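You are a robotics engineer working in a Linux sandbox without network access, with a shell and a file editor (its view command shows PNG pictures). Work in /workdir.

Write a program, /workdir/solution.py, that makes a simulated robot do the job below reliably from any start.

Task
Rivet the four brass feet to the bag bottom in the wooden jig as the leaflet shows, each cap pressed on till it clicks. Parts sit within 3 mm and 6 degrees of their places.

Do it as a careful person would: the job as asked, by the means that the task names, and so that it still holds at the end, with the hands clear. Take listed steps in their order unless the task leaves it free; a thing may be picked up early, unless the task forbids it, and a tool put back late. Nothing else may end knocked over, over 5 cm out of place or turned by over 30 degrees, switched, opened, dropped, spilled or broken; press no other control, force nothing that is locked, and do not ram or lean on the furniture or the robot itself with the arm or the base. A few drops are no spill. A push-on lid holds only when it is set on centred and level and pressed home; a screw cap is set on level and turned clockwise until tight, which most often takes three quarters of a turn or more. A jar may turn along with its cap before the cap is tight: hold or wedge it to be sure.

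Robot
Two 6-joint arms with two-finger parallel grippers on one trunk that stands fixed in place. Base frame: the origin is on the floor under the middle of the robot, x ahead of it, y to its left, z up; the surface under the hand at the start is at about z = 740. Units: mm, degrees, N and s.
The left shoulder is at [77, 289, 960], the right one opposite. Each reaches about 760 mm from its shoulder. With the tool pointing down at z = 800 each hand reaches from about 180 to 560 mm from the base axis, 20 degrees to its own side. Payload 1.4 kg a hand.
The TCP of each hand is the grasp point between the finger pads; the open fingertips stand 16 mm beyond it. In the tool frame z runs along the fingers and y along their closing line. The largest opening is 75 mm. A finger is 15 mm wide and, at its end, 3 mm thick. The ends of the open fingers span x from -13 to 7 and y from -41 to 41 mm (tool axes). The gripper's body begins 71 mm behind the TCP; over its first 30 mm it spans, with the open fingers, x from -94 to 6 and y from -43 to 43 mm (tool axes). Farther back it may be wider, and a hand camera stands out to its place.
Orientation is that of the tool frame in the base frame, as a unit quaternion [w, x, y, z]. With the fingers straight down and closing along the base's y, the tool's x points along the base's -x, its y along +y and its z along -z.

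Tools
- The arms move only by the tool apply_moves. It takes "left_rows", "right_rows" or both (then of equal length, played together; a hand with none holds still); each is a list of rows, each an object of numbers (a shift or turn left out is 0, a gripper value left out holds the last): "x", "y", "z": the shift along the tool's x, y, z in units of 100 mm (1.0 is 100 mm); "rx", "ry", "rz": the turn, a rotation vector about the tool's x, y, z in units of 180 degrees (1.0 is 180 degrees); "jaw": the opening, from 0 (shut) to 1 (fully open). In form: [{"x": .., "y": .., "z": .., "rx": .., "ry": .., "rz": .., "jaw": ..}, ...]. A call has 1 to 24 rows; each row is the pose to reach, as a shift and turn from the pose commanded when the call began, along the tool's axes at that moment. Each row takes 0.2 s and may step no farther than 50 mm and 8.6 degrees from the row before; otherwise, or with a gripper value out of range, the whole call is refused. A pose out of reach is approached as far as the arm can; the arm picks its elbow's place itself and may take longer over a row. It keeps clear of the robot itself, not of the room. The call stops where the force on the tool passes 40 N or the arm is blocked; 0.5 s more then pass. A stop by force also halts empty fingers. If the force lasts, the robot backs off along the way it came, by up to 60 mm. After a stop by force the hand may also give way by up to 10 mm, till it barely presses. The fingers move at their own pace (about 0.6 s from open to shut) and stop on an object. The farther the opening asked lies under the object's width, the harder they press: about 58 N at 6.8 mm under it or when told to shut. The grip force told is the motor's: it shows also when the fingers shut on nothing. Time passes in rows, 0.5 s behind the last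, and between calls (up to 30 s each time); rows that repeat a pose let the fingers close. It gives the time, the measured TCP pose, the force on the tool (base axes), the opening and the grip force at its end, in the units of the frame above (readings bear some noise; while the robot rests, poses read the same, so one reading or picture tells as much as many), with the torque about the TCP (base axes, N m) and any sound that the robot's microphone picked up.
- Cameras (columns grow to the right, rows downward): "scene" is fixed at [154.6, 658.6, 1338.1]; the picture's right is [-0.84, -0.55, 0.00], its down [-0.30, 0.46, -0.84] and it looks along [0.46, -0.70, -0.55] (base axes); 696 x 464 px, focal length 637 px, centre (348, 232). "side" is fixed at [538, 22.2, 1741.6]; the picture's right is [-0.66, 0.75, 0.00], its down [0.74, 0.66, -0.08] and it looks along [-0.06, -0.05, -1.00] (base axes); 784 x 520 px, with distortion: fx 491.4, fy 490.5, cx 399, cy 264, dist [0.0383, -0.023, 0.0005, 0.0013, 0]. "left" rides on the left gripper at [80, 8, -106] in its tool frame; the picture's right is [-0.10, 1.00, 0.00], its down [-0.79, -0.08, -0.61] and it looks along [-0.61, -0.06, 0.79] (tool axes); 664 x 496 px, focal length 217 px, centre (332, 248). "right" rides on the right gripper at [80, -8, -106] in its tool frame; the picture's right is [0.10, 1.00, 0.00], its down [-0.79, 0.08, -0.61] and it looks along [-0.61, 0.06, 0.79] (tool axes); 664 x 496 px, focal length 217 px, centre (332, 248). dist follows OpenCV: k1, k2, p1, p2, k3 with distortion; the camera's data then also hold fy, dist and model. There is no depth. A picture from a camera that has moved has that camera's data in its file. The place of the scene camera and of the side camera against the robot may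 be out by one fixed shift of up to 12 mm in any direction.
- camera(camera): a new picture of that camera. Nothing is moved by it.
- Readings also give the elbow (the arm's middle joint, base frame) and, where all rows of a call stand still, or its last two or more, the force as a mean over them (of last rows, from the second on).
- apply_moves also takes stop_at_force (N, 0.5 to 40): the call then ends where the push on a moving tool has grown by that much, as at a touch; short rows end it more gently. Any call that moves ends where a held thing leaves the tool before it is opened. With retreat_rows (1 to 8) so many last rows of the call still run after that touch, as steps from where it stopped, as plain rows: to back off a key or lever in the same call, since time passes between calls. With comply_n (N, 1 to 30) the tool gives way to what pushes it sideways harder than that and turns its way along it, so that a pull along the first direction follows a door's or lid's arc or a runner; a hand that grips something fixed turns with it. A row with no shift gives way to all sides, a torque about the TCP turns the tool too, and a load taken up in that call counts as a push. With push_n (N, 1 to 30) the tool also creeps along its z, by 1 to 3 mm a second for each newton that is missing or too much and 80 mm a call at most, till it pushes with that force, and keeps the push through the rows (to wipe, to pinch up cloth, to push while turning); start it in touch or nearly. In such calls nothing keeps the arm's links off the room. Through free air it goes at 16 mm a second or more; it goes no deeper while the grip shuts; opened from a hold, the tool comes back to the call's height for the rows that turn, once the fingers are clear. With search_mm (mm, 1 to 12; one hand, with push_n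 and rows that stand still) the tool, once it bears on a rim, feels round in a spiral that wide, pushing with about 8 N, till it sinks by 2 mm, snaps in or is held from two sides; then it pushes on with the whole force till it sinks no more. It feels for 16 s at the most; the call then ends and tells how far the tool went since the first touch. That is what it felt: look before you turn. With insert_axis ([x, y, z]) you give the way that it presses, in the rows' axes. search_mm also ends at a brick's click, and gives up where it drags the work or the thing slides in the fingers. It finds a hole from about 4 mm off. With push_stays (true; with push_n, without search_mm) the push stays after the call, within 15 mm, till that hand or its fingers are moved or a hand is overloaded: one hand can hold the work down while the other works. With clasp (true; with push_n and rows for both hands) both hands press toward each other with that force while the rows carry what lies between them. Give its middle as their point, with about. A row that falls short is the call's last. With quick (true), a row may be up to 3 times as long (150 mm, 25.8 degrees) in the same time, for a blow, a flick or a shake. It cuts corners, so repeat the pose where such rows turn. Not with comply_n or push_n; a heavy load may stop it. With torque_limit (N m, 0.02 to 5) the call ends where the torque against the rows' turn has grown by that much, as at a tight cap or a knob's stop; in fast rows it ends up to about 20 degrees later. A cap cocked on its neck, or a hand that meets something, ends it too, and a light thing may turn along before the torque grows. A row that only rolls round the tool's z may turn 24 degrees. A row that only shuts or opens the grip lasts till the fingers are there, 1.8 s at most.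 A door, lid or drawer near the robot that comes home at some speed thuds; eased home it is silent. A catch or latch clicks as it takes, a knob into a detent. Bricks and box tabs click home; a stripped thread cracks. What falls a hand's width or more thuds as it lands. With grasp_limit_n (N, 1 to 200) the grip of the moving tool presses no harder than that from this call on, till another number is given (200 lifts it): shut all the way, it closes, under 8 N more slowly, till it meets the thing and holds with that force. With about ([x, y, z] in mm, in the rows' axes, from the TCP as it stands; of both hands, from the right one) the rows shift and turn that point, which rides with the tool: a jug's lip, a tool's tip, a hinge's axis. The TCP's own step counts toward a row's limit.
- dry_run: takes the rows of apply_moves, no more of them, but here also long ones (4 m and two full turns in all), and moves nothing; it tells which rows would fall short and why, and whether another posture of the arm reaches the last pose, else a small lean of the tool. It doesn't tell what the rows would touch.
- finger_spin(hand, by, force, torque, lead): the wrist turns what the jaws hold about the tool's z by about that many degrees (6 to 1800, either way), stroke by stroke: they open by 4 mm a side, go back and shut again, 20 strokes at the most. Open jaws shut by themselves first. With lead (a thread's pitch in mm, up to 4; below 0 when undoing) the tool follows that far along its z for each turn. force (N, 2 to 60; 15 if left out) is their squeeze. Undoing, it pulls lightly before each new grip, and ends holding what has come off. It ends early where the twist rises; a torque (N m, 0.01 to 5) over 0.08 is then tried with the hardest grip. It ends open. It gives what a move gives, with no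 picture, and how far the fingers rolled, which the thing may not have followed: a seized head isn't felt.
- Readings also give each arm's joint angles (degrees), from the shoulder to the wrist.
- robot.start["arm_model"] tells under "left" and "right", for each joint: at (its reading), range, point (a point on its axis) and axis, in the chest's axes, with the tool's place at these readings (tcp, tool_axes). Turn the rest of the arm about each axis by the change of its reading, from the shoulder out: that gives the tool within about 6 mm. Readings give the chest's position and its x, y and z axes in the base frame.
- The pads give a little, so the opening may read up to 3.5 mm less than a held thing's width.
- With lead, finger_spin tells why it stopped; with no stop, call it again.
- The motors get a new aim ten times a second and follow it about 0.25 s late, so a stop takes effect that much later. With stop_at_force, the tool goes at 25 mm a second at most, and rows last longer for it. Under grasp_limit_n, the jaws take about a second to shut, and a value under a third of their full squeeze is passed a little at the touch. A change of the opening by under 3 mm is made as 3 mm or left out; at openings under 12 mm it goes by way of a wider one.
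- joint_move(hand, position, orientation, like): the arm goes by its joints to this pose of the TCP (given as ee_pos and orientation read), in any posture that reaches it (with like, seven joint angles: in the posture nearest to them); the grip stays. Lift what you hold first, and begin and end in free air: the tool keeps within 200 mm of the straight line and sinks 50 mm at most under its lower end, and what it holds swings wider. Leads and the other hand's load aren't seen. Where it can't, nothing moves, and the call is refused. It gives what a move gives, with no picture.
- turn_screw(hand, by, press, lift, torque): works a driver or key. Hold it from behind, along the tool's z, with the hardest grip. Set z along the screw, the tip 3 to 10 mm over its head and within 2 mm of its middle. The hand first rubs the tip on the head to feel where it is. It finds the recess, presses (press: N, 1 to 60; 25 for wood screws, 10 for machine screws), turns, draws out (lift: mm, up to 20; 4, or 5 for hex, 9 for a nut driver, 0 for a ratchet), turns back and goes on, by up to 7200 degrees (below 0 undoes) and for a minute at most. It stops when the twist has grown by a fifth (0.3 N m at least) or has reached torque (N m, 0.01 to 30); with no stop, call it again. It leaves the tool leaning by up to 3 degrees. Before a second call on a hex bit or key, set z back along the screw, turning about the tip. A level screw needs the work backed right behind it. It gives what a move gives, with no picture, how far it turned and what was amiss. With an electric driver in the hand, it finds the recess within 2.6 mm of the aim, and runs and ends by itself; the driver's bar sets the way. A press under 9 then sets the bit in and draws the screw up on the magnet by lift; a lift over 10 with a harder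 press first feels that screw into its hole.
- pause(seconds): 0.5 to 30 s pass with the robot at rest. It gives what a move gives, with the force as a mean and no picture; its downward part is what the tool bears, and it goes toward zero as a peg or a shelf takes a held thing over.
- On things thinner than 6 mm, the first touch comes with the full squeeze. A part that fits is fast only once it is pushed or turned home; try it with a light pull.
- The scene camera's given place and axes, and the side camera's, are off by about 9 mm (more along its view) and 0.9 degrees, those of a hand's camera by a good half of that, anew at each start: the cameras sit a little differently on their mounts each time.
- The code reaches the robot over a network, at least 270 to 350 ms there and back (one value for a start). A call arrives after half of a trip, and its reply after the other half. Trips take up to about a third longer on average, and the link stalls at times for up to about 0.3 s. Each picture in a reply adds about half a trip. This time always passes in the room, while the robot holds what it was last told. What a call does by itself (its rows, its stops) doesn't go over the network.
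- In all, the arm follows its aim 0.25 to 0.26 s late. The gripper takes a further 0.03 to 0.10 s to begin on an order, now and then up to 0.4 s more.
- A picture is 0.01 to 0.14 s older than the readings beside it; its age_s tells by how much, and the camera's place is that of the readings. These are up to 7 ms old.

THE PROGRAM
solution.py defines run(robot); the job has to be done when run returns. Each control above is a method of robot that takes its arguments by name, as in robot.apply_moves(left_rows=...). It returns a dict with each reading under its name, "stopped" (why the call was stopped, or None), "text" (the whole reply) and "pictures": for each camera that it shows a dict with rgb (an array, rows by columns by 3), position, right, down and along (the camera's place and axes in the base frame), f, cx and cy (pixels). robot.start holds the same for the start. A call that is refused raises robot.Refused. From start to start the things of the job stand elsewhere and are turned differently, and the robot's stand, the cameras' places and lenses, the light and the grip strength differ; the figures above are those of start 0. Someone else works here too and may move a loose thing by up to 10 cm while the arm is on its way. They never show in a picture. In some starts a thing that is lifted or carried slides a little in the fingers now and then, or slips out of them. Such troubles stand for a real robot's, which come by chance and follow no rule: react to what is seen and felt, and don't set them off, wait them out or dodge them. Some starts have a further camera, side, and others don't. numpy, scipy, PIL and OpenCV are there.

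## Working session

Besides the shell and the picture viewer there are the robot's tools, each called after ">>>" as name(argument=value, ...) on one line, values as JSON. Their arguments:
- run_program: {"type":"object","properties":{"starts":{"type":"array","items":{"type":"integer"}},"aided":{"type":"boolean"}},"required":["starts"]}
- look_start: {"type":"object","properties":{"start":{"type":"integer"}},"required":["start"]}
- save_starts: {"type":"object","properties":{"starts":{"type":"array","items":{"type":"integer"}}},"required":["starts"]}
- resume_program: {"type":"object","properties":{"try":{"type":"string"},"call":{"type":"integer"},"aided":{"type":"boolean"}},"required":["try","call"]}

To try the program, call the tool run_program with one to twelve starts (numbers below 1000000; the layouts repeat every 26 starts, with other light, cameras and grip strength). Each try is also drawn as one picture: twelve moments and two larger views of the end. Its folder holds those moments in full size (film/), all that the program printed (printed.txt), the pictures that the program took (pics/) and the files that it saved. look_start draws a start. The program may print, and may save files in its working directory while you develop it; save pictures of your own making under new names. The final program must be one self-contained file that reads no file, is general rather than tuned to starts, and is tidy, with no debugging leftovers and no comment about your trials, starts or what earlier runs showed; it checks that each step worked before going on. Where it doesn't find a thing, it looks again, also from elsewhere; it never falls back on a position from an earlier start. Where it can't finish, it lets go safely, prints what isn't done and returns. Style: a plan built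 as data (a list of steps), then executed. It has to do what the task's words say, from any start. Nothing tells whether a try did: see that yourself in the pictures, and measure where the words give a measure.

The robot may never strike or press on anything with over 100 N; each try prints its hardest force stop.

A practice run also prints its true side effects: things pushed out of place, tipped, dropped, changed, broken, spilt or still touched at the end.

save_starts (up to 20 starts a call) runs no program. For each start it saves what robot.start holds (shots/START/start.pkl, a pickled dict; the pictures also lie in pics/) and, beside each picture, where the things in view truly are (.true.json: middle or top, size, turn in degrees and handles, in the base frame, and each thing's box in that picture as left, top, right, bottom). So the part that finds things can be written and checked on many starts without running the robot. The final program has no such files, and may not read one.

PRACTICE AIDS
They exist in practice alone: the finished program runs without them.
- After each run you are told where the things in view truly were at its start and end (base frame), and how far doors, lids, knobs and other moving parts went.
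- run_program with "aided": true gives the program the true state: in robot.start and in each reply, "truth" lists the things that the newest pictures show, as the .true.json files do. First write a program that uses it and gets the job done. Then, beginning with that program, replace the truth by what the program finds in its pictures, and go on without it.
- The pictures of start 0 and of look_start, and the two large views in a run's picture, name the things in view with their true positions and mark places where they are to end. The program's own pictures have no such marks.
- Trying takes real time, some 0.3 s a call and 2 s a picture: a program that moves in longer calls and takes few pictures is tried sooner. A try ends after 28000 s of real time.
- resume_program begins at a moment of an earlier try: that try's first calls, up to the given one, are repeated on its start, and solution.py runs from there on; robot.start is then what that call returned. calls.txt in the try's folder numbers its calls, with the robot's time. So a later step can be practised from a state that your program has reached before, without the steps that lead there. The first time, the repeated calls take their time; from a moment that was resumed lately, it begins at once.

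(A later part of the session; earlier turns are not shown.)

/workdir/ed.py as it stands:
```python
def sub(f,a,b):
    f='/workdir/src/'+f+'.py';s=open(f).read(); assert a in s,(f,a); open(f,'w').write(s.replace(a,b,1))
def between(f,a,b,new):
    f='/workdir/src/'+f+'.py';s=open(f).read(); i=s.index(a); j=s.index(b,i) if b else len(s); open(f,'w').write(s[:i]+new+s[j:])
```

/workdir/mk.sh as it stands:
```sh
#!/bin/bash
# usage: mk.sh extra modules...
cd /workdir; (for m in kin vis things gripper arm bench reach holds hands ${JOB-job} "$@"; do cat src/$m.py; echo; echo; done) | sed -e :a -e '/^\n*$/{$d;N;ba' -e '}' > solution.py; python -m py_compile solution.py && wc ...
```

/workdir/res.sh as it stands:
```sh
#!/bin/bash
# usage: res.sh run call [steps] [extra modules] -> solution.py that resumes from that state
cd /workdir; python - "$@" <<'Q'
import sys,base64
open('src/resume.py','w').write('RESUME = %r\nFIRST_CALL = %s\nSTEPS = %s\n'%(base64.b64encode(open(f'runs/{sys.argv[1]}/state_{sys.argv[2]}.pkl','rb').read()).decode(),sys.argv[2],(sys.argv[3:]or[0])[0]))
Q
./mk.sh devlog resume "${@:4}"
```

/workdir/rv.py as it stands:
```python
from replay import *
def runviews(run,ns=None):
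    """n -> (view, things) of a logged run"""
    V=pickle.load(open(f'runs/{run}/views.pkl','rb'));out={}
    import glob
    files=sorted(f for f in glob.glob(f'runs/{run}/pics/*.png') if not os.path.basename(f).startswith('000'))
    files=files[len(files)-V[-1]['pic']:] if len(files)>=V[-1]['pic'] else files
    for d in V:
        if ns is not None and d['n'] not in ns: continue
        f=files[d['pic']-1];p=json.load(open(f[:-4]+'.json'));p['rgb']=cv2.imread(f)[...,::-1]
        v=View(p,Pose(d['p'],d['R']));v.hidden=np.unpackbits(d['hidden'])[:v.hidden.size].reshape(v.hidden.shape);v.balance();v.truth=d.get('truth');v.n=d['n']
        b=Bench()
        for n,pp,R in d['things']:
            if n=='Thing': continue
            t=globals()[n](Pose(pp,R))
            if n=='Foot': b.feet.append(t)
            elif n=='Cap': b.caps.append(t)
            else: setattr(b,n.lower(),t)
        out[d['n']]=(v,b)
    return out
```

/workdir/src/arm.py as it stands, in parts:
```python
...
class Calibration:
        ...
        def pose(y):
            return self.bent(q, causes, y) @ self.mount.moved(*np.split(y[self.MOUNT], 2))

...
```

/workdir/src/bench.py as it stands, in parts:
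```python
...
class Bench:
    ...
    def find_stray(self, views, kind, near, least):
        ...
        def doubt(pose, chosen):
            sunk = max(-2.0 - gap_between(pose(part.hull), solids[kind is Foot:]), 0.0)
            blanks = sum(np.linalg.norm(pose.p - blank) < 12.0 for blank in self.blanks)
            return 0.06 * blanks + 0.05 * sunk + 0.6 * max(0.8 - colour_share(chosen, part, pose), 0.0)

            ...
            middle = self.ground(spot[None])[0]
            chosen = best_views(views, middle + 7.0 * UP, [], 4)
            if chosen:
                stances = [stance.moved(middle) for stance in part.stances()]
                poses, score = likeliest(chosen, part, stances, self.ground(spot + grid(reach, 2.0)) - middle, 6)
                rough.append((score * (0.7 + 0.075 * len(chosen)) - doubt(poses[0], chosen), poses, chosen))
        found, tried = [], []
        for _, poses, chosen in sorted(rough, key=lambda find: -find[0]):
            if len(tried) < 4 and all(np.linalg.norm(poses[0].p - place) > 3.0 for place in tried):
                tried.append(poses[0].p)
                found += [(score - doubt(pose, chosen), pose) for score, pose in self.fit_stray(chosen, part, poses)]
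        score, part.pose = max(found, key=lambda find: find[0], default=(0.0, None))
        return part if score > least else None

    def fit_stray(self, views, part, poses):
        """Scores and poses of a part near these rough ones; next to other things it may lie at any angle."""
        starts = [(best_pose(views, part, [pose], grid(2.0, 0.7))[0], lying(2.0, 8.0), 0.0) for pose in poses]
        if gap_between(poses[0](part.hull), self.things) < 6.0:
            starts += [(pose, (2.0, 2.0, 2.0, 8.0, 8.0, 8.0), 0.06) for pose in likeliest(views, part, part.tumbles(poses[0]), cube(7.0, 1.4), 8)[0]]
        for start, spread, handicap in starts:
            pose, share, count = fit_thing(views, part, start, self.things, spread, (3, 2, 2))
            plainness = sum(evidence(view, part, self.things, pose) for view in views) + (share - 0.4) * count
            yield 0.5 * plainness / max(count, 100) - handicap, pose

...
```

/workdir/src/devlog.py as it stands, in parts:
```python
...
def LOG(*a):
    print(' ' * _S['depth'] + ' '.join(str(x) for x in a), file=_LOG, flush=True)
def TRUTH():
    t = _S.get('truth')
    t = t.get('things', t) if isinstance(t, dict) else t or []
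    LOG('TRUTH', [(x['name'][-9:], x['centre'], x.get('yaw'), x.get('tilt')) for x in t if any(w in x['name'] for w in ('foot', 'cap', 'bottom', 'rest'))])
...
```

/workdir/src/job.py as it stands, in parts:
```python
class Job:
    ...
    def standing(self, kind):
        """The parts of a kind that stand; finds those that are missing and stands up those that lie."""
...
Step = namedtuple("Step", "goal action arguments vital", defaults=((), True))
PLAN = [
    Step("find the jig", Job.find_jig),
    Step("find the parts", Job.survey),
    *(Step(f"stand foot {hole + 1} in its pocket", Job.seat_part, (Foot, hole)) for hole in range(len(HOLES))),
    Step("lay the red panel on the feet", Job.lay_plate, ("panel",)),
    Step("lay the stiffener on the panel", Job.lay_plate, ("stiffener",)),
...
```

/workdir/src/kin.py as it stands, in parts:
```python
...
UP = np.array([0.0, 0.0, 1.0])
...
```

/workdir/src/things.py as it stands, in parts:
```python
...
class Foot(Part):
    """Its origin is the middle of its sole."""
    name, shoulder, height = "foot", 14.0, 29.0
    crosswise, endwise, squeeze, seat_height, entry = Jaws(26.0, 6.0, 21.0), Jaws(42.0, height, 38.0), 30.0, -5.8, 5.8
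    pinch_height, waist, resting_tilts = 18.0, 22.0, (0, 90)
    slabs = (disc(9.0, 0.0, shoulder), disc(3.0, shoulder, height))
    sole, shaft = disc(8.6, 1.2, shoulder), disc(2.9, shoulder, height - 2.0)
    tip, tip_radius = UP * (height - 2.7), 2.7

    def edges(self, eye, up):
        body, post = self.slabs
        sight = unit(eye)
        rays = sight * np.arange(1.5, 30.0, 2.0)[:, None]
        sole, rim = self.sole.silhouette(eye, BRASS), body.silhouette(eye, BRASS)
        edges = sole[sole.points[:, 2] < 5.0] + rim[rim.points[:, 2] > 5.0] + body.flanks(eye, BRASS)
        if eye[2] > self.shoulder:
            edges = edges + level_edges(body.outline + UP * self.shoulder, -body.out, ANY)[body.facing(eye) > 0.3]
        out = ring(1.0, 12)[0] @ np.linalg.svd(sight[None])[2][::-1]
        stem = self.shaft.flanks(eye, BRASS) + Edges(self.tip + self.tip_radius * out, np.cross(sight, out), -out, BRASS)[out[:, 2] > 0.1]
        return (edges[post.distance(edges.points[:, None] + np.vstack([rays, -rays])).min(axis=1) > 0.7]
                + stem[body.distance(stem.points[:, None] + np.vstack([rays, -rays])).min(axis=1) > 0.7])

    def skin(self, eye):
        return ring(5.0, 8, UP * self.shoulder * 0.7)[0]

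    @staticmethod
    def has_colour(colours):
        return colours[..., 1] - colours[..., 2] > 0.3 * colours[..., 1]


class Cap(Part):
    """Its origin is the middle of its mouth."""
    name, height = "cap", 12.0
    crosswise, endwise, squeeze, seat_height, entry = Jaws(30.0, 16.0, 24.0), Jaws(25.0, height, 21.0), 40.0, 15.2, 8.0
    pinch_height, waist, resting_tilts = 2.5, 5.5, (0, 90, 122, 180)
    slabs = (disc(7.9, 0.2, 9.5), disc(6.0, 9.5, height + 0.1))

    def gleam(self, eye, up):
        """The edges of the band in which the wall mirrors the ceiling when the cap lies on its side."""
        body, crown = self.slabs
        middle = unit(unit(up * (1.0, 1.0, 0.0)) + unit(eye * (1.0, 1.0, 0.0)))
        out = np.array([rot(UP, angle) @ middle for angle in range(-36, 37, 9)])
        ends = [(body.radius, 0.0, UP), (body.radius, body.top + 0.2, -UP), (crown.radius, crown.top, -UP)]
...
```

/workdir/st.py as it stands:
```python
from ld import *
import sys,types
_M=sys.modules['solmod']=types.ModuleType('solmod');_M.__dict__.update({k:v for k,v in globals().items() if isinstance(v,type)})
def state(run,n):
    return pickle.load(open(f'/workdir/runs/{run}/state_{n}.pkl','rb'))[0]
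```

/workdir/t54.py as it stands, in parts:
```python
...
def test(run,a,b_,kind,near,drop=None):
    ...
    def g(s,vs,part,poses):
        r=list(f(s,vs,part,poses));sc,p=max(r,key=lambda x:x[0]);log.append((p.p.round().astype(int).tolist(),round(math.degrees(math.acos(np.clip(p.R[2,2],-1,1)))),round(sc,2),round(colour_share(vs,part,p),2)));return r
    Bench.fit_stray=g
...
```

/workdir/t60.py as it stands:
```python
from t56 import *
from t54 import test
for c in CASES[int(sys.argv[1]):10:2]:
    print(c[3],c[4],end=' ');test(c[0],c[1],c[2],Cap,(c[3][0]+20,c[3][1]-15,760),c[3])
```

```bash
cd /workdir; export OMP_NUM_THREADS=1; grep -n "TRUTH\|stray\|DROP\|RECOVER" runs/029_start6/log.txt | cut -c1-330 | head -20; python - <<'E'
from ed import *
sub('bench','''            if len(tried) < 4 and all(np.linalg.norm(poses[0].p - place) > 3.0 for place in tried):
                tried.append(poses[0].p)
''','''            place = poses[0](part.hull).mean(axis=0)
            if len(tried) < 5 and all(np.linalg.norm(place - other) > 5.0 for other in tried):
                tried.append(place)
''')
E
sed -i 's/round(sc,2),round(colour_share(vs,part,p),2))/round(sc,2),round(colour_share(vs,part,p),2),round(gap_between(p(part.hull),[b.jig,b.panel,b.stiffener,b.rest]),1))/' t54.py
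(python t60.py 0; python t54.py 0) > /tmp/a0 2>&1 & (python t60.py 1;python t54.py 1) > /tmp/a1 2>&1; wait; cat /tmp/a0 /tmp/a1 | sed 's/\.0,/,/g;s/\.0)/)/g;s/, /,/g'
```

```text
91:  DROP foot [410. -54. 781.] row 5 of 10
93: RECOVER #48 Lost('the foot is not where it was')
96: TRUTH [('tom panel', [561.0, -23.0, 755.0], -94.0, 0), ('stiffener', [648.0, -29.0, 756.0], -94.0, 0), (' bag foot', [350.0, -57.0, 776.0], 25.0, 1), (' bag foot', [488.0, 162.0, 754.0], -57.0, 0), (' bag foot', [329.0, -13.0, 754.0], -153.0, 0), (' bag foot', [578.0, 170.0, 754.0], 93.0, 0), ('rivet cap', [361.0, 113.0, 746
105: stray (array([390.6, -55.6, 749. ]), array([-1.  , -0.07, -0.  ]), 90)
147: stray (array([361.2, -40.2, 740. ]), array([-0., -0.,  1.]), 0)
214:  DROP foot [461.  68. 758.] row 1 of 7
246:  DROP foot [390. -49. 784.] row 2 of 5
248: RECOVER #149 Lost('the foot is not where it was')
251: TRUTH [('tom panel', [561.0, -23.0, 755.0], -94.0, 0), ('stiffener', [648.0, -29.0, 756.0], -94.0, 0), (' bag foot', [371.0, -47.0, 776.0], -34.0, 0), (' bag foot', [476.0, 55.0, 764.0], -67.0, 0), (' bag foot', [476.0, -95.0, 764.0], -164.0, 0), (' bag foot', [578.0, 170.0, 754.0], 93.0, 0), ('rivet cap', [361.0, 113.0, 74
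260: stray (array([386.4, -49.8, 740. ]), array([-0., -0.,  1.]), 0)
319:  DROP foot [512. 125. 810.] row 6 of 14
321: RECOVER #198 Lost('the foot is not where it was')
324: TRUTH [('tom panel', [561.0, -23.0, 755.0], -94.0, 0), ('stiffener', [648.0, -29.0, 756.0], -94.0, 0), (' bag foot', [445.0, -95.0, 764.0], -55.0, 0), (' bag foot', [476.0, 55.0, 764.0], -67.0, 0), (' bag foot', [476.0, -95.0, 764.0], -164.0, 0), (' bag foot', [578.0, 172.0, 773.0], 94.0, 0), ('rivet cap', [361.0, 113.0, 74
333: stray (array([548.1, 111.7, 749.9]), array([ 0.94, -0.33, -0.05]), 93)
335: RECOVER #211 Trouble('neither hand can take the foot')
338: TRUTH [('tom panel', [561.0, -23.0, 755.0], -94.0, 0), ('stiffener', [648.0, -29.0, 756.0], -94.0, 0), (' bag foot', [445.0, -95.0, 764.0], -55.0, 0), (' bag foot', [476.0, 55.0, 764.0], -67.0, 0), (' bag foot', [476.0, -95.0, 764.0], -164.0, 0), (' bag foot', [578.0, 87.0, 749.0], 67.0, 90), ('rivet cap', [361.0, 113.0, 74
340: RECOVER #214 Trouble('neither hand can take the foot')
343: TRUTH [('tom panel', [561.0, -23.0, 755.0], -94.0, 0), ('stiffener', [648.0, -29.0, 756.0], -94.0, 0), (' bag foot', [445.0, -95.0, 764.0], -55.0, 0), (' bag foot', [476.0, 55.0, 764.0], -67.0, 0), (' bag foot', [476.0, -95.0, 764.0], -164.0, 0), (' bag foot', [578.0, 87.0, 749.0], 67.0, 90), ('rivet cap', [361.0, 113.0, 74
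345: RECOVER #216 Trouble('neither hand can take the foot')
348: TRUTH [('tom panel', [561.0, -23.0, 755.0], -94.0, 0), ('stiffener', [648.0, -29.0, 756.0], -94.0, 0), (' bag foot', [445.0, -95.0, 764.0], -55.0, 0), (' bag foot', [476.0, 55.0, 764.0], -67.0, 0), (' bag foot', [476.0, -95.0, 764.0], -164.0, 0), (' bag foot', [578.0, 87.0, 749.0], 67.0, 90), ('rivet cap', [361.0, 113.0, 74
(363,-18) 89 031_start6 316 4 -> ([359,-22,748.0],90) 23s [([359,-22,748],90,0.46,1,40),([687,204,740],0,0.16,1,40),([690,157,752],122,0.1,1,40),([486,-42,776],126,0.02,0.53,-1.4),([694,117,752],122,0.08,1,40)]
(492,-137) 180 032_start11 64 4 -> ([492,-137,752.0],180) 28s [([492,-137,752],180,0.5,1,40),([316,-59,740],0,0.33,1,40),([618,-32,744],47,0.19,1,-2),([708,-15,748],90,0.13,1,18.1),([612,84,752],122,0.16,0,-4.9)]
(318,51) 122 032_start15 56 4 -> ([320,57,752.0],122) 32s [([320,57,752],122,0.4,1,40),([545,55,746],33,0.29,0.5,-1.4),([552,27,754],145,0.29,0.33,-1.2),([630,116,749],38,0.15,0.5,-1.8),([409,386,752],122,0.09,0.38,40)]
(373,58) 122 032_start15 114 4 -> ([382,-13,752.0],180) 31s [([382,-13,752],180,0.54,1,37.5),([374,63,752],122,0.36,1,39.5),([320,56,752],122,0.36,1,40),([548,25,744],50,0.29,1,-1.5),([414,385,752],122,0.11,0.38,40)]
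(444,-233) 180 032_start16 59 4 -> ([445,-232,752.0],180) 28s [([445,-232,752],180,0.51,1,40),([445,-232,752],180,0.52,1,40),([751,-234,752],122,0.21,1,40),([563,-5,744],46,0.24,1,-1.5),([566,-34,743],37,0.28,0.29,-1.4)]
030_start5 300 4 -> ([547,57,742.0],50) 20s [([709,-35,752],122,0.13,1,28.1),([701,88,740],0,0.12,1,34.8),([702,-177,752],122,0.11,1,40),([702,79,752],122,0.1,1,22.8),([547,57,742],50,0.3,0.88,-4.7)]
030_start8 438 4 -> ([434,-138,773.0],0) 27s [([434,-138,773],0,0.48,1,1.9),([643,-8,742],46,0.3,0.47,-5),([706,-3,752],122,0.07,1,24.7),([681,-258,752],122,0.16,1,40),([528,5,752],122,0.23,0.67,-5)]
030_start9 338 5 -> ([447,101,771.0],0) 30s [([447,101,771],0,0.51,1,0.2),([599,178,748],134,0.33,0.72,-1.6),([652,468,748],90,0.17,1,40),([600,198,747],133,0.39,0.75,-1.5),([529,402,752],122,0.18,1,40)]
020_start12 56 2 -> ([553,-218,754.0],34) 11s [([553,-218,754],34,0.22,1,-6.7),([598,-59,766],90,-0.01,0,0),([489,-64,765],90,0.02,0,0),([565,-241,753],36,-0.1,0.5,-7.5),([555,-63,765],90,-0.01,0,0)]
021_start3 99 4 -> ([610,274,740.0],0) 19s [([610,274,740],0,0.59,1,40),([567,128,740],0,0,1,24.1),([441,-112,749],90,0.02,0.25,-7.5),([412,63,765],90,-0.18,0.62,0),([479,-26,759],90,-0.16,0.83,-5.7)]
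029_start5 59 4 -> ([464,-126,755.0],35) 24s [([464,-126,755],35,0.36,1,-6.4),([427,273,749],90,0.01,0.12,40),([600,52,749],90,0.08,0,-3.8),([558,117,743],54,0.08,0,-1.1),([483,-151,753],53,-0.14,0.19,-7.2)]
(513,111) 88 032_start10 57 4 -> ([516,115,748.0],90) 26s [([516,115,748],90,0.44,1,30.3),([456,344,748],90,0.17,1,40),([816,363,752],122,0.07,1,40),([578,292,752],122,0.24,0.67,40),([536,290,752],122,0.26,0.67,40)]
(485,-177) 122 032_start11 89 4 -> ([492,-137,752.0],180) 29s [([492,-137,752],180,0.51,1,40),([316,-58,740],0,0.33,1,40),([487,-181,752],122,0.32,1,40),([616,17,745],50,0.26,1,-2),([738,-180,752],122,0.24,1,40)]
(381,-14) 180 032_start15 85 4 -> ([382,-13,752.0],180) 29s [([382,-13,752],180,0.53,1,37.3),([382,-13,752],180,0.53,1,37.4),([320,56,752],122,0.32,1,40),([547,28,745],35,0.33,0.5,-1.4),([626,136,748],90,0.06,0,-3.7)]
(475,-257) 123 032_start15 141 4 -> ([382,-13,752.0],180) 25s [([382,-13,752],180,0.57,1,37.3),([320,56,752],122,0.24,1,40),([368,60,748],90,0.25,1,40),([541,54,748],38,0.27,0.5,-1.4),([543,104,746],31,0.26,0.5,-1.5)]
(627,-290) 180 032_start16 92 4 -> ([630,-289,752.0],180) 25s [([630,-289,752],180,0.47,1,40),([525,-325,740],0,0.3,1,40),([755,69,752],122,0.19,1,40),([596,-164,752],122,0.12,0.67,-0),([747,34,752],122,0.15,1,32.9)]
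030_start6 283 4 -> ([446,-92,783.0],180) 25s [([446,-92,783],180,0.51,1,-0),([446,-92,783],180,0.48,1,-0),([717,-199,740],0,0.13,1,40),([697,31,740],0,0.13,1,18.5),([690,160,752],122,0.15,1,40)]
030_start8 366 5 -> ([407,-203,740.0],0) 24s [([407,-203,740],0,0.46,1,25.3),([763,-248,748],90,0.12,0.79,40),([707,60,752],122,0.12,1,40),([682,-259,752],122,0.21,1,40),([526,3,742],39,0.24,0.5,-4.7)]
020_start3 128 4 -> ([487,133,749.0],90) 22s [([487,133,749],90,0.47,0.75,1.1),([446,-112,749],90,0.04,0.67,-7.5),([475,-59,765],90,0.01,1,0),([566,128,740],0,0,1,24.5),([463,26,765],90,-0.24,0.94,0)]
020_start12 93 5 -> ([550,-205,765.0],90) 22s [([550,-205,765],90,0.37,1,0),([555,-196,754],40,0.01,1,-7.5),([658,184,749],90,0.03,0.25,40),([497,187,740],0,0.02,0.12,40),([515,-47,753],39,-0.14,0.25,-7.5)]
029_start6 199 4 -> ([548,112,749.0],90) 22s [([548,112,749],90,0.44,0.88,4.2),([450,14,765],90,-0.27,0.94,0),([420,1,765],90,-0.26,0.21,0),([423,42,765],90,-0.29,0.97,0),([462,-19,765],90,-0.22,0.92,0)]
```

```bash
cd /workdir; export OMP_NUM_THREADS=1; python - <<'E'
from ed import *
sub('bench','''            return 0.06 * blanks + 0.05 * sunk''','''            far = 0.0 if near is None else np.clip(np.linalg.norm(pose.p - near) / 100.0 - 1.1, 0.0, 1.0)
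            return 0.06 * blanks + 0.05 * far + 0.05 * sunk''')
sub('bench','''(2.0, 2.0, 2.0, 8.0, 8.0, 8.0), 0.06) for pose in''','''(2.0, 2.0, 2.0, 8.0, 8.0, 8.0), part.aslant_doubt) for pose in''')
sub('things','pinch_height, waist, resting_tilts = 18.0, 22.0, (0, 90)','pinch_height, waist, resting_tilts, aslant_doubt = 18.0, 22.0, (0, 90), 0.06')
sub('things','pinch_height, waist, resting_tilts = 2.5, 5.5, (0, 90, 122, 180)','pinch_height, waist, resting_tilts, aslant_doubt = 2.5, 5.5, (0, 90, 122, 180), 0.13')
E
cat > src/probe8.py <<'E'
def _stand(job):
    LOG('UP', len(job.standing(Cap))); TRUTH()
PLAN[2:-1] = [Step('x', _stand), Step('stand 1', _stand), Step('stand 2', _stand)]
E
ls runs/032_start15/state* runs/032_start11/state* runs/032_start10/state* runs/032_start16/state*; cat res.sh | tail -1
```

```text
runs/032_start10/state_0.pkl
runs/032_start10/state_109.pkl
runs/032_start10/state_3.pkl
runs/032_start10/state_36.pkl
runs/032_start10/state_83.pkl
runs/032_start10/state_96.pkl
runs/032_start11/state_0.pkl
runs/032_start11/state_2.pkl
runs/032_start11/state_35.pkl
runs/032_start11/state_43.pkl
runs/032_start11/state_96.pkl
runs/032_start15/state_0.pkl
runs/032_start15/state_148.pkl
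runs/032_start15/state_3.pkl
runs/032_start15/state_36.pkl
runs/032_start16/state_0.pkl
runs/032_start16/state_3.pkl
runs/032_start16/state_36.pkl
runs/032_start16/state_73.pkl
runs/032_start16/state_99.pkl
./mk.sh devlog resume "${@:4}"
```

```bash
cd /workdir; export OMP_NUM_THREADS=1; ./res.sh 032_start15 148 0 probe8
```

```text
2273 solution.py
```

>>> resume_program(try="032_start15", call=148, aided=true)

```text
start 15: the program ran to its end; ended at 1403 s after 402 calls; force stops 2, the hardest at 56 N; side effects: none; picture: runs/033_start15/film.png
truly, at the start (base frame, mm): red bottom panel middle [578.0, 79.0, 755.0], turned -93.0 degrees; bottom stiffener middle [665.0, 75.0, 756.0], turned -93.0 degrees; brass bag foot middle [595.0, 310.0, 754.0], turned 19.0 degrees; brass bag foot middle [302.0, 149.0, 754.0], turned 153.0 degrees; brass bag foot middle [559.0, 224.0, 754.0], turned 154.0 degrees; brass bag foot middle [592.0, 263.0, 754.0], turned -170.0 degrees; rivet cap middle [358.0, 4.0, 746.0], turned -29.0 degrees; rivet cap middle [319.0, 77.0, 746.0], turned 24.0 degrees; rivet cap middle [445.0, -246.0, 746.0], turned 90.0 degrees; rivet cap middle [377.0, 81.0, 746.0], turned 38.0 degrees; black cord lock plunger middle [460.0, 437.0, 763.0], turned -90.0 degrees; teal cord lock plunger middle [520.0, 437.0, 763.0], turned -90.0 degrees; cord lock spring middle [460.0, 493.0, 755.0], turned -90.0 degrees; spring block middle [520.0, 465.0, 746.0], turned -90.0 degrees; red cord lock plunger middle [580.0, 437.0, 763.0], turned -90.0 degrees; cord lock spring middle [520.0, 493.0, 755.0], turned -90.0 degrees
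truly, at the end (base frame, mm): red bottom panel middle [578.0, 79.0, 755.0], turned -93.0 degrees; bottom stiffener middle [665.0, 75.0, 756.0], turned -93.0 degrees; brass bag foot middle [595.0, 310.0, 754.0], turned 19.0 degrees; brass bag foot middle [302.0, 149.0, 754.0], turned 153.0 degrees; brass bag foot middle [559.0, 224.0, 754.0], turned 154.0 degrees; brass bag foot middle [592.0, 263.0, 754.0], turned -170.0 degrees; rivet cap middle [373.0, 10.0, 746.0], turned 112.0 degrees; rivet cap middle [350.0, 107.0, 746.0], turned -147.0 degrees; rivet cap middle [375.0, 70.0, 746.0], turned 6.0 degrees; rivet cap middle [371.0, 169.0, 746.0], turned 129.0 degrees; black cord lock plunger middle [460.0, 437.0, 763.0], turned -90.0 degrees; cord lock spring middle [460.0, 493.0, 755.0], turned -90.0 degrees; teal cord lock plunger middle [520.0, 437.0, 763.0], turned -90.0 degrees; cord lock spring middle [520.0, 493.0, 755.0], turned -90.0 degrees; spring block middle [520.0, 465.0, 746.0], turned -90.0 degrees; red cord lock plunger middle [580.0, 437.0, 763.0], turned -90.0 degrees
stand 1: the cap is not where it was
stand 1: the left arm did not get where it was sent
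stand 1: the left arm did not get where it was sent
All four feet are riveted.
calls 550 cpu 509
```

```bash
cd /workdir; cat > caps.sh <<'E'
#!/bin/bash
grep -n "==\|TRUTH\|stray\|TAKE\|PUT\|RECOVER\|!!\|UP\|DROP\|Trace\|Error" runs/$1/log.txt | python -c "
import sys,re
for l in sys.stdin:
    if 'TRUTH' in l: print('   ',re.findall(r\"'rivet cap', (\[[^\]]*\], [^,]*, \d+)\",l))
    else: print(l.strip()[:150])
"
E
chmod +x caps.sh; ./caps.sh 033_start15
```

```text
1:== stand 1 #148
38: stray (array([382.2, -12.8, 752.1]), array([ 0., -0., -1.]), 180)
39: stray (array([319.8,  56.5, 751.7]), array([ 0.04, -0.85, -0.53]), 122)
40: stray (array([374.3,  63.5, 751.7]), array([-0.04, -0.85, -0.53]), 122)
41: stray (array([ 472.8, -253.5,  751.7]), array([ 0.49, -0.69, -0.53]), 122)
42: TAKE right cap at [382. -13. 752.] cost 45.7 lean-35 roll-0 yaw135 grip [4.2 0.  8.5] q [ 63.  64.  71.  55. 123. -63.]
58: PUT cap at [380.    0.  749.4]
82: stray (array([394.9,  12.1, 752.1]), array([ 0.,  0., -1.]), 180)
83: TAKE right cap at [320.  56. 752.] cost 36.3 lean12 roll-0 yaw92 grip [-4.2  0.  11.1] q [ 57.  47.  87.  31.  84. -30.]
99: PUT cap at [340.  100.  747.9]
119: stray None
156: stray (array([362.2, 152.5, 747.9]), array([-0.93,  0.36, -0.  ]), 90)
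157: TAKE right cap at [374.  64. 752.] cost 36.3 lean12 roll0 yaw87 grip [-4.2  0.  11.1] q [ 51.  55.  73.  38.  84. -30.]
164:  !! take Lost('the cap is not where it was')
165: !! standing Lost('the cap is not where it was')
166: RECOVER #281 Lost('the cap is not where it was')
    ['[392.0, 19.0, 746.0], 127.0, 180', '[338.0, 114.0, 748.0], -128.0, 89', '[453.0, -256.0, 748.0], 51.0, 123', '[363.0, 163.0, 748.0], 72.0, 88']
178: stray (array([339.8, 100.8, 747.9]), array([-0.85,  0.53, -0.  ]), 90)
179: TAKE right cap at [ 473. -253.  752.] cost 36.5 lean-2 roll0 yaw-54 grip [ 5.8  0.  10.3] q [ 0. 43. 97. 37. 89. 60.]
197: PUT cap at [380.   60.  747.9]
218: stray (array([381.5,  59.1, 747.9]), array([ 0.5 ,  0.86, -0.  ]), 90)
219: TAKE left cap at [395.  12. 752.] cost 45.8 lean-35 roll0 yaw-135 grip [4.2 0.  8.5] q [ 58.  59.  83.  45. 124. -75.]
235: PUT cap at [360.   20.  749.4]
241:  !! glide Trouble('the left arm did not get where it was sent')
242:  !! put Trouble('the left arm did not get where it was sent')
243: PUT cap at [396.1  11.3 752.6]
267: !! standing Trouble('the left arm did not get where it was sent')
268: RECOVER #348 Trouble('the left arm did not get where it was sent')
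    ['[397.0, 14.0, 746.0], 126.0, 180', '[338.0, 114.0, 748.0], -128.0, 89', '[385.0, 72.0, 748.0], 145.0, 89', '[363.0, 163.0, 748.0], 72.0, 88']
273: TAKE left cap at [400.   8. 754.] cost 45.7 lean-35 roll1 yaw-135 grip [4.2 0.  8.5] q [ 58.  59.  82.  45. 123. -76.]
299: PUT cap at [360.   20.  749.4]
313:  !! glide Trouble('the left arm did not get where it was sent')
314:  !! put Trouble('the left arm did not get where it was sent')
315: PUT cap at [402.4   6.  754.2]
342: !! standing Trouble('the left arm did not get where it was sent')
343: RECOVER #382 Trouble('the left arm did not get where it was sent')
    ['[403.0, 8.0, 746.0], 141.0, 179', '[338.0, 114.0, 748.0], -128.0, 89', '[385.0, 72.0, 748.0], 145.0, 89', '[363.0, 163.0, 748.0], 72.0, 88']
348: TAKE left cap at [407.   2. 757.] cost 46.0 lean-35 roll1 yaw-150 grip [4.2 0.  8.5] q [ 58.  51.  98.  25. 124. -95.]
368: PUT cap at [360.   20.  749.4]
403: stray (array([378.5,   4.5, 752.1]), array([ 0., -0., -1.]), 180)
404: TAKE left cap at [362. 152. 748.] cost 1.5 lean50 roll-0 yaw-21 grip [-2.5  0.  17.2] q [ 22.  28. 160. -58.  87.   2.]
424: PUT cap at [360.  160.  741.9]
453: stray (array([362.9, 159.8, 740. ]), array([ 0., -0.,  1.]), 0)
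454: TAKE left cap at [340. 101. 748.] cost 4.1 lean50 roll-0 yaw-32 grip [-2.5  0.  17.2] q [ 31.  28. 159. -57.  86.   1.]
474: PUT cap at [340.  100.  741.9]
504: stray (array([346.,  97., 740.]), array([ 0., -0.,  1.]), 0)
505: TAKE left cap at [381.  59. 748.] cost 5.3 lean-20 roll-0 yaw60 grip [ 6.2  0.  14.9] q [20. 50. 92. 44. 69. 78.]
527: PUT cap at [380.   60.  743.8]
548: UP 2
    ['[375.0, 13.0, 746.0], -121.0, 180', '[350.0, 107.0, 746.0], -147.0, 0', '[383.0, 66.0, 750.0], 6.0, 42', '[371.0, 169.0, 746.0], 129.0, 0']
550:== stand 2 #482
563: stray (array([374.2,  61.7, 740. ]), array([ 0., -0.,  1.]), 0)
564: TAKE left cap at [378.   5. 752.] cost 45.7 lean-35 roll0 yaw-135 grip [4.2 0.  8.5] q [ 60.  59.  83.  46. 123. -73.]
584: PUT cap at [380.    0.  749.4]
619: stray (array([379.3,   2.7, 747.9]), array([ 0.78, -0.62, -0.  ]), 90)
621: TAKE right cap at [379.   3. 748.] cost 4.3 lean50 roll-0 yaw142 grip [-2.5  0.  17.2] q [  31.   60.   72.   62.   42. -113.]
647: PUT cap at [380.    0.  741.9]
679: stray (array([377.1,   1.6, 740. ]), array([-0., -0.,  1.]), 0)
681: UP 4
    ['[373.0, 10.0, 746.0], 112.0, 0', '[350.0, 107.0, 746.0], -147.0, 0', '[375.0, 70.0, 746.0], 6.0, 0', '[371.0, 169.0, 746.0], 129.0, 0']
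683:== take the hands clear #549
    ['[373.0, 10.0, 746.0], 112.0, 0', '[350.0, 107.0, 746.0], -147.0, 0', '[375.0, 70.0, 746.0], 6.0, 0', '[371.0, 169.0, 746.0], 129.0, 0']
```

```bash
cd /workdir; sed -n '42,66p;157,165p;219,300p' runs/033_start15/log.txt | grep -v "cam \|TRUTH\|look #" | cut -c1-220
```

```text
 TAKE right cap at [382. -13. 752.] cost 45.7 lean-35 roll-0 yaw135 grip [4.2 0.  8.5] q [ 63.  64.  71.  55. 123. -63.]
    fit cap [381.6 -14.2 752.1] d[-0.67 -1.36  0.    0.    0.   -0.  ] share 0.85 n62
  glide #190 t408 F[ 0. -2. -0.] w29.7 g0 to [375.7  -8.3 770.7] err [-0.93 -0.62 -1.05  0.25 -0.06  0.06]
    fit cap [382.3 -14.  752.1] d[ 0.76  0.21  0.    0.   -0.   -0.  ] share 0.77 n62
  glide #192 t410 F[-1. -1.  0.] w29.7 g0 to [376.5  -8.1 756.7] err [-0.67  0.11  1.83 -0.19  0.11  0.07]
  CALL #193 t412 F[ 0. -1. -2.] w15.0 g35 {'grasp_limit_n': 40.0} [] [360.6, 11.4, 759.1]
    fit cap [381.2 -14.7 751.9] d[ 0.67 -0.76  0.53 -0.01  0.01  0.02] share 0.71 n35
 glide #195 t414 F[-1. -1. -0.] w15.0 g35 to [374.4  -7.9 779.9] err [ 0.97 -0.42 -0.9   0.22 -0.22 -0.06]
   load at [380.6 -15.5 772.7] tilt 179.7 grip [ 4.41  0.06 10.46]
 PUT cap at [380.    0.  749.4]
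    fit cap [378.5  -1.1 768.1] d[ 0.07  0.03 -0.32 -5.58  5.64 -0.09] share 0.69 n35
    load at [378.5  -1.1 768.1] tilt 108.0 grip [ 4.59  0.04 10.73]
  glide #200 t424 F[-0.  0.  0.] w15.0 g35 to [375.9  -4.1 766.6] err [ 0.2  -1.83 -0.5  -0.29  0.02 -0.1 ]
    fit cap [379.5  -2.2 756.2] d[-0.09 -0.12 -0.2  -5.53  5.6  -0.06] share 0.63 n35
 TAKE right cap at [374.  64. 752.] cost 36.3 lean12 roll0 yaw87 grip [-4.2  0.  11.1] q [ 51.  55.  73.  38.  84. -30.]
    fit cap [370.   74.1 751.7] d[-4.32 10.59  0.    0.    0.   -0.06] share 0.25 n59
    fit cap [374.3  55.8 751.7] d[ 0.  -7.7  0.   0.   0.   0. ] share 0.00 n61
  !! take Lost('the cap is not where it was')
 !! standing Lost('the cap is not where it was')
 TAKE left cap at [395.  12. 752.] cost 45.8 lean-35 roll0 yaw-135 grip [4.2 0.  8.5] q [ 58.  59.  83.  45. 124. -75.]
    fit cap [394.6  12.3 752.1] d[-0.28  0.16  0.   -0.   -0.   -0.  ] share 0.73 n62
  glide #326 t814 F[-0.  2.  1.] w30.0 g0 to [388.8   6.4 770.7] err [-0.79  1.92 -1.02  0.1   0.25  0.15]
    fit cap [395.2  12.4 752.1] d[ 0.52  0.15  0.   -0.   -0.   -0.  ] share 0.63 n62
  glide #328 t816 F[-2.  2.  1.] w29.7 g0 to [389.3   6.6 756.7] err [0.02 0.65 2.14 0.44 0.37 0.18]
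  CALL #329 t817 F[-1.  0. -0.] w15.0 g35 {'grasp_limit_n': 40.0} [] [387.1, 19.4, 757.7]
    fit cap [396.1  11.3 752.6] d[ 0.05  0.06  0.09 -0.   -0.    0.  ] share 0.58 n36
 glide #331 t820 F[ 1.  1. -0.] w15.0 g34 to [391.    6.  781.5] err [-0.16  0.03 -2.1   0.31  0.12 -0.09]
   load at [397.4   9.7 772.8] tilt 179.7 grip [ 2.13 -0.01  9.87]
 PUT cap at [360.   20.  749.4]
    fit cap [360.1  21.1 768.2] d[ 0.8  -0.46  0.17 10.05 17.14 -0.02] share 0.69 n29
    load at [360.1  21.1 768.2] tilt 119.7 grip [ 1.36 -0.   10.41]
  CALL #336 t831 F[-0.  1.  0.] w15.0 g34 {} ['stops so far: 1, the hardest at 56 N', 'stopped in row 13 (left hand): the force on the tool passed its limit at 56 N (the readings are from after the stop); the commanded p
  !! glide Trouble('the left arm did not get where it was sent')
  !! put Trouble('the left arm did not get where it was sent')
 PUT cap at [396.1  11.3 752.6]
  CALL #337 t837 F[-0.  1. -0.] w15.0 g35 {} ['stops so far: 1, the hardest at 56 N'] [403.6, 4.1, 809.9]
  CALL #338 t840 F[ 0. -1.  0.] w15.0 g35 {} ['stops so far: 1, the hardest at 56 N'] [396.4, 16.1, 785.8]
    fit cap [403.4  10.3 778.6] d[  0.34   1.32   1.87 -19.26   4.98  -0.22] share 0.61 n36
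    load at [403.4  10.3 778.6] tilt 159.1 grip [3.14 0.01 8.93]
  CALL #340 t843 F[ 0. -0.  0.] w15.0 g35 {} ['stops so far: 1, the hardest at 56 N'] [390.6, 15.1, 779.4]
  CALL #341 t845 F[-2.  0.  0.] w15.0 g35 {} ['stops so far: 1, the hardest at 56 N'] [390.9, 16.1, 764.4]
  glide #341 t845 F[-2.  0.  0.] w15.0 g35 to [390.7   5.8 765.1] err [ 2.92 -2.1   0.91 -0.48 -0.33  0.1 ]
    load at [400.3   8.4 760.8] tilt 179.5 grip [3.14 0.01 8.93]
  CALL #343 t848 F[-0.  0. -0.] w15.0 g35 {} ['stops so far: 1, the hardest at 56 N'] [390.4, 15.6, 760.9]
  glide #343 t848 F[-0.  0. -0.] w15.0 g35 to [390.7   5.8 761.1] err [ 2.34 -1.94  1.16 -0.39 -0.27  0.16]
  CALL #344 t849 F[ 1.  0. -2.] w15.0 g35 {} ['stops so far: 1, the hardest at 56 N'] [389.7, 16.7, 760.2]
  glide #344 t849 F[ 1.  0. -2.] w15.0 g35 to [390.7   5.8 761.1] err [ 1.56 -0.87  0.48 -0.17 -0.1  -0.38]
  CALL #345 t851 F[-1.  1.  1.] w15.0 g34 {} ['stops so far: 1, the hardest at 56 N'] [390.5, 14.8, 757.3]
  glide #345 t851 F[-1.  1.  1.] w15.0 g34 to [390.7   5.8 755.6] err [ 2.51 -2.65  3.11 -0.6  -0.34 -0.28]
    load at [400.1   7.9 753.7] tilt 179.4 grip [3.14 0.01 8.93]
 CALL #347 t853 F[ 0.  0. -0.] w24.0 g0 {} ['stops so far: 1, the hardest at 56 N'] [394.1, 11.4, 760.1]
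 CALL #348 t855 F[0. 0. 0.] w24.0 g0 {} ['stops so far: 1, the hardest at 56 N'] [394.9, 11.2, 791.3]
 !! standing Trouble('the left arm did not get where it was sent')
 RECOVER #348 Trouble('the left arm did not get where it was sent')
  CALL #349 t856 F[-0.  2.  1.] w24.0 g0 {} ['stops so far: 1, the hardest at 56 N'] [396.2, 8.9, 814.7]
  CALL #350 t857 F[ 1.  0. -0.] w24.0 g0 {'position': [396.2, 8.9, 814.7]} ['stops so far: 1, the hardest at 56 N'] [396.1, 8.7, 814.5]
  CALL #351 t858 F[-0. -0. -0.] w24.0 g0 {'position': [259.1, -422.4, 931.8]} ['stops so far: 1, the hardest at 56 N'] [258.4, -421.9, 931.3]
 TAKE left cap at [400.   8. 754.] cost 45.7 lean-35 roll1 yaw-135 grip [4.2 0.  8.5] q [ 58.  59.  82.  45. 123. -76.]
  CALL #352 t862 F[-2.  1.  1.] w30.0 g0 {} ['stops so far: 1, the hardest at 56 N'] [387.7, 19.0, 796.9]
    fit cap [401.2   6.4 753.7] d[ 1.14 -1.47  0.   -0.   -0.    0.  ] share 0.84 n62
  CALL #354 t864 F[-1.  0.  1.] w30.0 g0 {} ['stops so far: 1, the hardest at 56 N'] [390.9, 13.8, 769.9]
  glide #354 t864 F[-1.  0.  1.] w30.0 g0 to [395.2   0.7 772.3] err [-1.56  1.55 -1.1   0.43  0.41  0.04]
    fit cap [401.3   6.7 753.7] d[ 0.08  0.28  0.   -0.   -0.    0.  ] share 0.69 n62
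  CALL #356 t866 F[-1.  1.  3.] w29.7 g0 {} ['stops so far: 1, the hardest at 56 N'] [390.2, 15.1, 757.3]
  glide #356 t866 F[-1.  1.  3.] w29.7 g0 to [395.4   0.9 758.3] err [-2.47  2.77  0.28  0.79  0.48  0.02]
  CALL #357 t868 F[-1.  1.  1.] w30.0 g0 {} ['stops so far: 1, the hardest at 56 N'] [391.4, 14.5, 757.5]
  glide #357 t868 F[-1.  1.  1.] w30.0 g0 to [395.4   0.9 758.3] err [-1.4   2.06  0.52  0.44  0.31  0.09]
  CALL #358 t869 F[-1.  1.  1.] w30.0 g0 {} ['stops so far: 1, the hardest at 56 N'] [391.7, 13.2, 757.6]
  glide #358 t869 F[-1.  1.  1.] w30.0 g0 to [395.4   0.9 758.3] err [-0.95  0.94  0.61  0.37  0.24  0.11]
  CALL #359 t870 F[-1. -1.  1.] w29.7 g0 {} ['stops so far: 1, the hardest at 56 N'] [392.6, 13.6, 757.5]
  glide #359 t870 F[-1. -1.  1.] w29.7 g0 to [395.4   0.9 758.3] err [-0.19  1.24  0.52  0.46  0.08 -0.06]
  CALL #360 t872 F[ 0. -0.  0.] w15.0 g36 {'grasp_limit_n': 40.0} ['stops so far: 1, the hardest at 56 N'] [392.4, 12.9, 757.7]
    fit cap [402.4   6.  754.2] d[ 0.15  0.17  0.18 -0.   -0.    0.  ] share 0.62 n37
 CALL #362 t874 F[ 1.  0. -0.] w15.0 g36 {} ['stops so far: 1, the hardest at 56 N'] [394.6, 12.1, 778.6]
 glide #362 t874 F[ 1.  0. -0.] w15.0 g36 to [396.6   0.3 781.4] err [ 0.25 -0.09 -1.36 -0.15 -0.11 -0.27]
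   load at [404.2   4.1 774.8] tilt 179.2 grip [ 3.6  -0.01  8.9 ]
 PUT cap at [360.   20.  749.4]
  CALL #364 t880 F[ 1. -1.  1.] w15.0 g35 {} ['stops so far: 1, the hardest at 56 N'] [358.7, 28.3, 796.2]
```

```bash
cd /workdir; export OMP_NUM_THREADS=1; sed -n '99,120p;197,219p;584,620p' runs/033_start15/log.txt | grep "look #\|stray\|PUT" | tr '\n' ' ' | cut -c1-1500; echo; grep -n "stops so far" runs/033_start15/log.txt | grep "stopped" | cut -c1-120; sed -n '299,314p' runs/033_start15/log.txt | grep -v "cam \|look" | cut -c1-160
```

```text
 PUT cap at [340.  100.  747.9]   look #225 anchored   look #227 anchored   look #229 anchored  look #234 anchored  look #236 anchored  look #238 anchored  look #240 anchored  stray None  PUT cap at [380.   60.  747.9]   look #308 anchored   look #310 anchored   look #312 anchored  look #317 anchored  look #319 anchored  look #321 anchored  look #323 anchored  stray (array([381.5,  59.1, 747.9]), array([ 0.5 ,  0.86, -0.  ]), 90)  PUT cap at [380.    0.  749.4]   look #502 anchored   look #504    look #506   look #511 anchored  look #513 anchored  look #515 anchored  look #517 anchored  stray (array([379.3,   2.7, 747.9]), array([ 0.78, -0.62, -0.  ]), 90) 

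240:  CALL #336 t831 F[-0.  1.  0.] w15.0 g34 {} ['stops so far: 1, the hardest at 56 N', 'stopped in row 13 (left hand)
312:  CALL #369 t888 F[-2.  1.  4.] w15.0 g35 {} ['stops so far: 2, the hardest at 56 N', 'stopped in row 9 (left hand):
 PUT cap at [360.   20.  749.4]
  CALL #364 t880 F[ 1. -1.  1.] w15.0 g35 {} ['stops so far: 1, the hardest at 56 N'] [358.7, 28.3, 796.2]
  CALL #365 t882 F[ 0.  0. -1.] w15.0 g35 {} ['stops so far: 1, the hardest at 56 N'] [356.1, 29.8, 774.3]
    fit cap [360.1  19.5 766.9] d[ 0.2  -0.05 -0.05  3.84  6.58  0.  ] share 0.86 n37
    load at [360.1  19.5 766.9] tilt 107.5 grip [3.49 0.04 9.08]
  CALL #367 t885 F[0. 0. 0.] w15.0 g35 {} ['stops so far: 1, the hardest at 56 N'] [354.9, 30.2, 761.8]
  glide #367 t885 F[0. 0. 0.] w15.0 g35 to [355.6  22.5 764.8] err [ 0.09 -0.33 -0.33 -0.07 -0.13  0.04]
    fit cap [360.7  19.5 755.3] d[ 0.33 -0.16  0.17  6.53 11.18  0.02] share 0.90 n30
    load at [360.7  19.5 755.3] tilt 112.9 grip [3.13 0.07 9.26]
  CALL #369 t888 F[-2.  1.  4.] w15.0 g35 {} ['stops so far: 2, the hardest at 56 N', 'stopped in row 9 (left hand): the force on the tool passed its limit at 5
  !! glide Trouble('the left arm did not get where it was sent')
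  !! put Trouble('the left arm did not get where it was sent')
```

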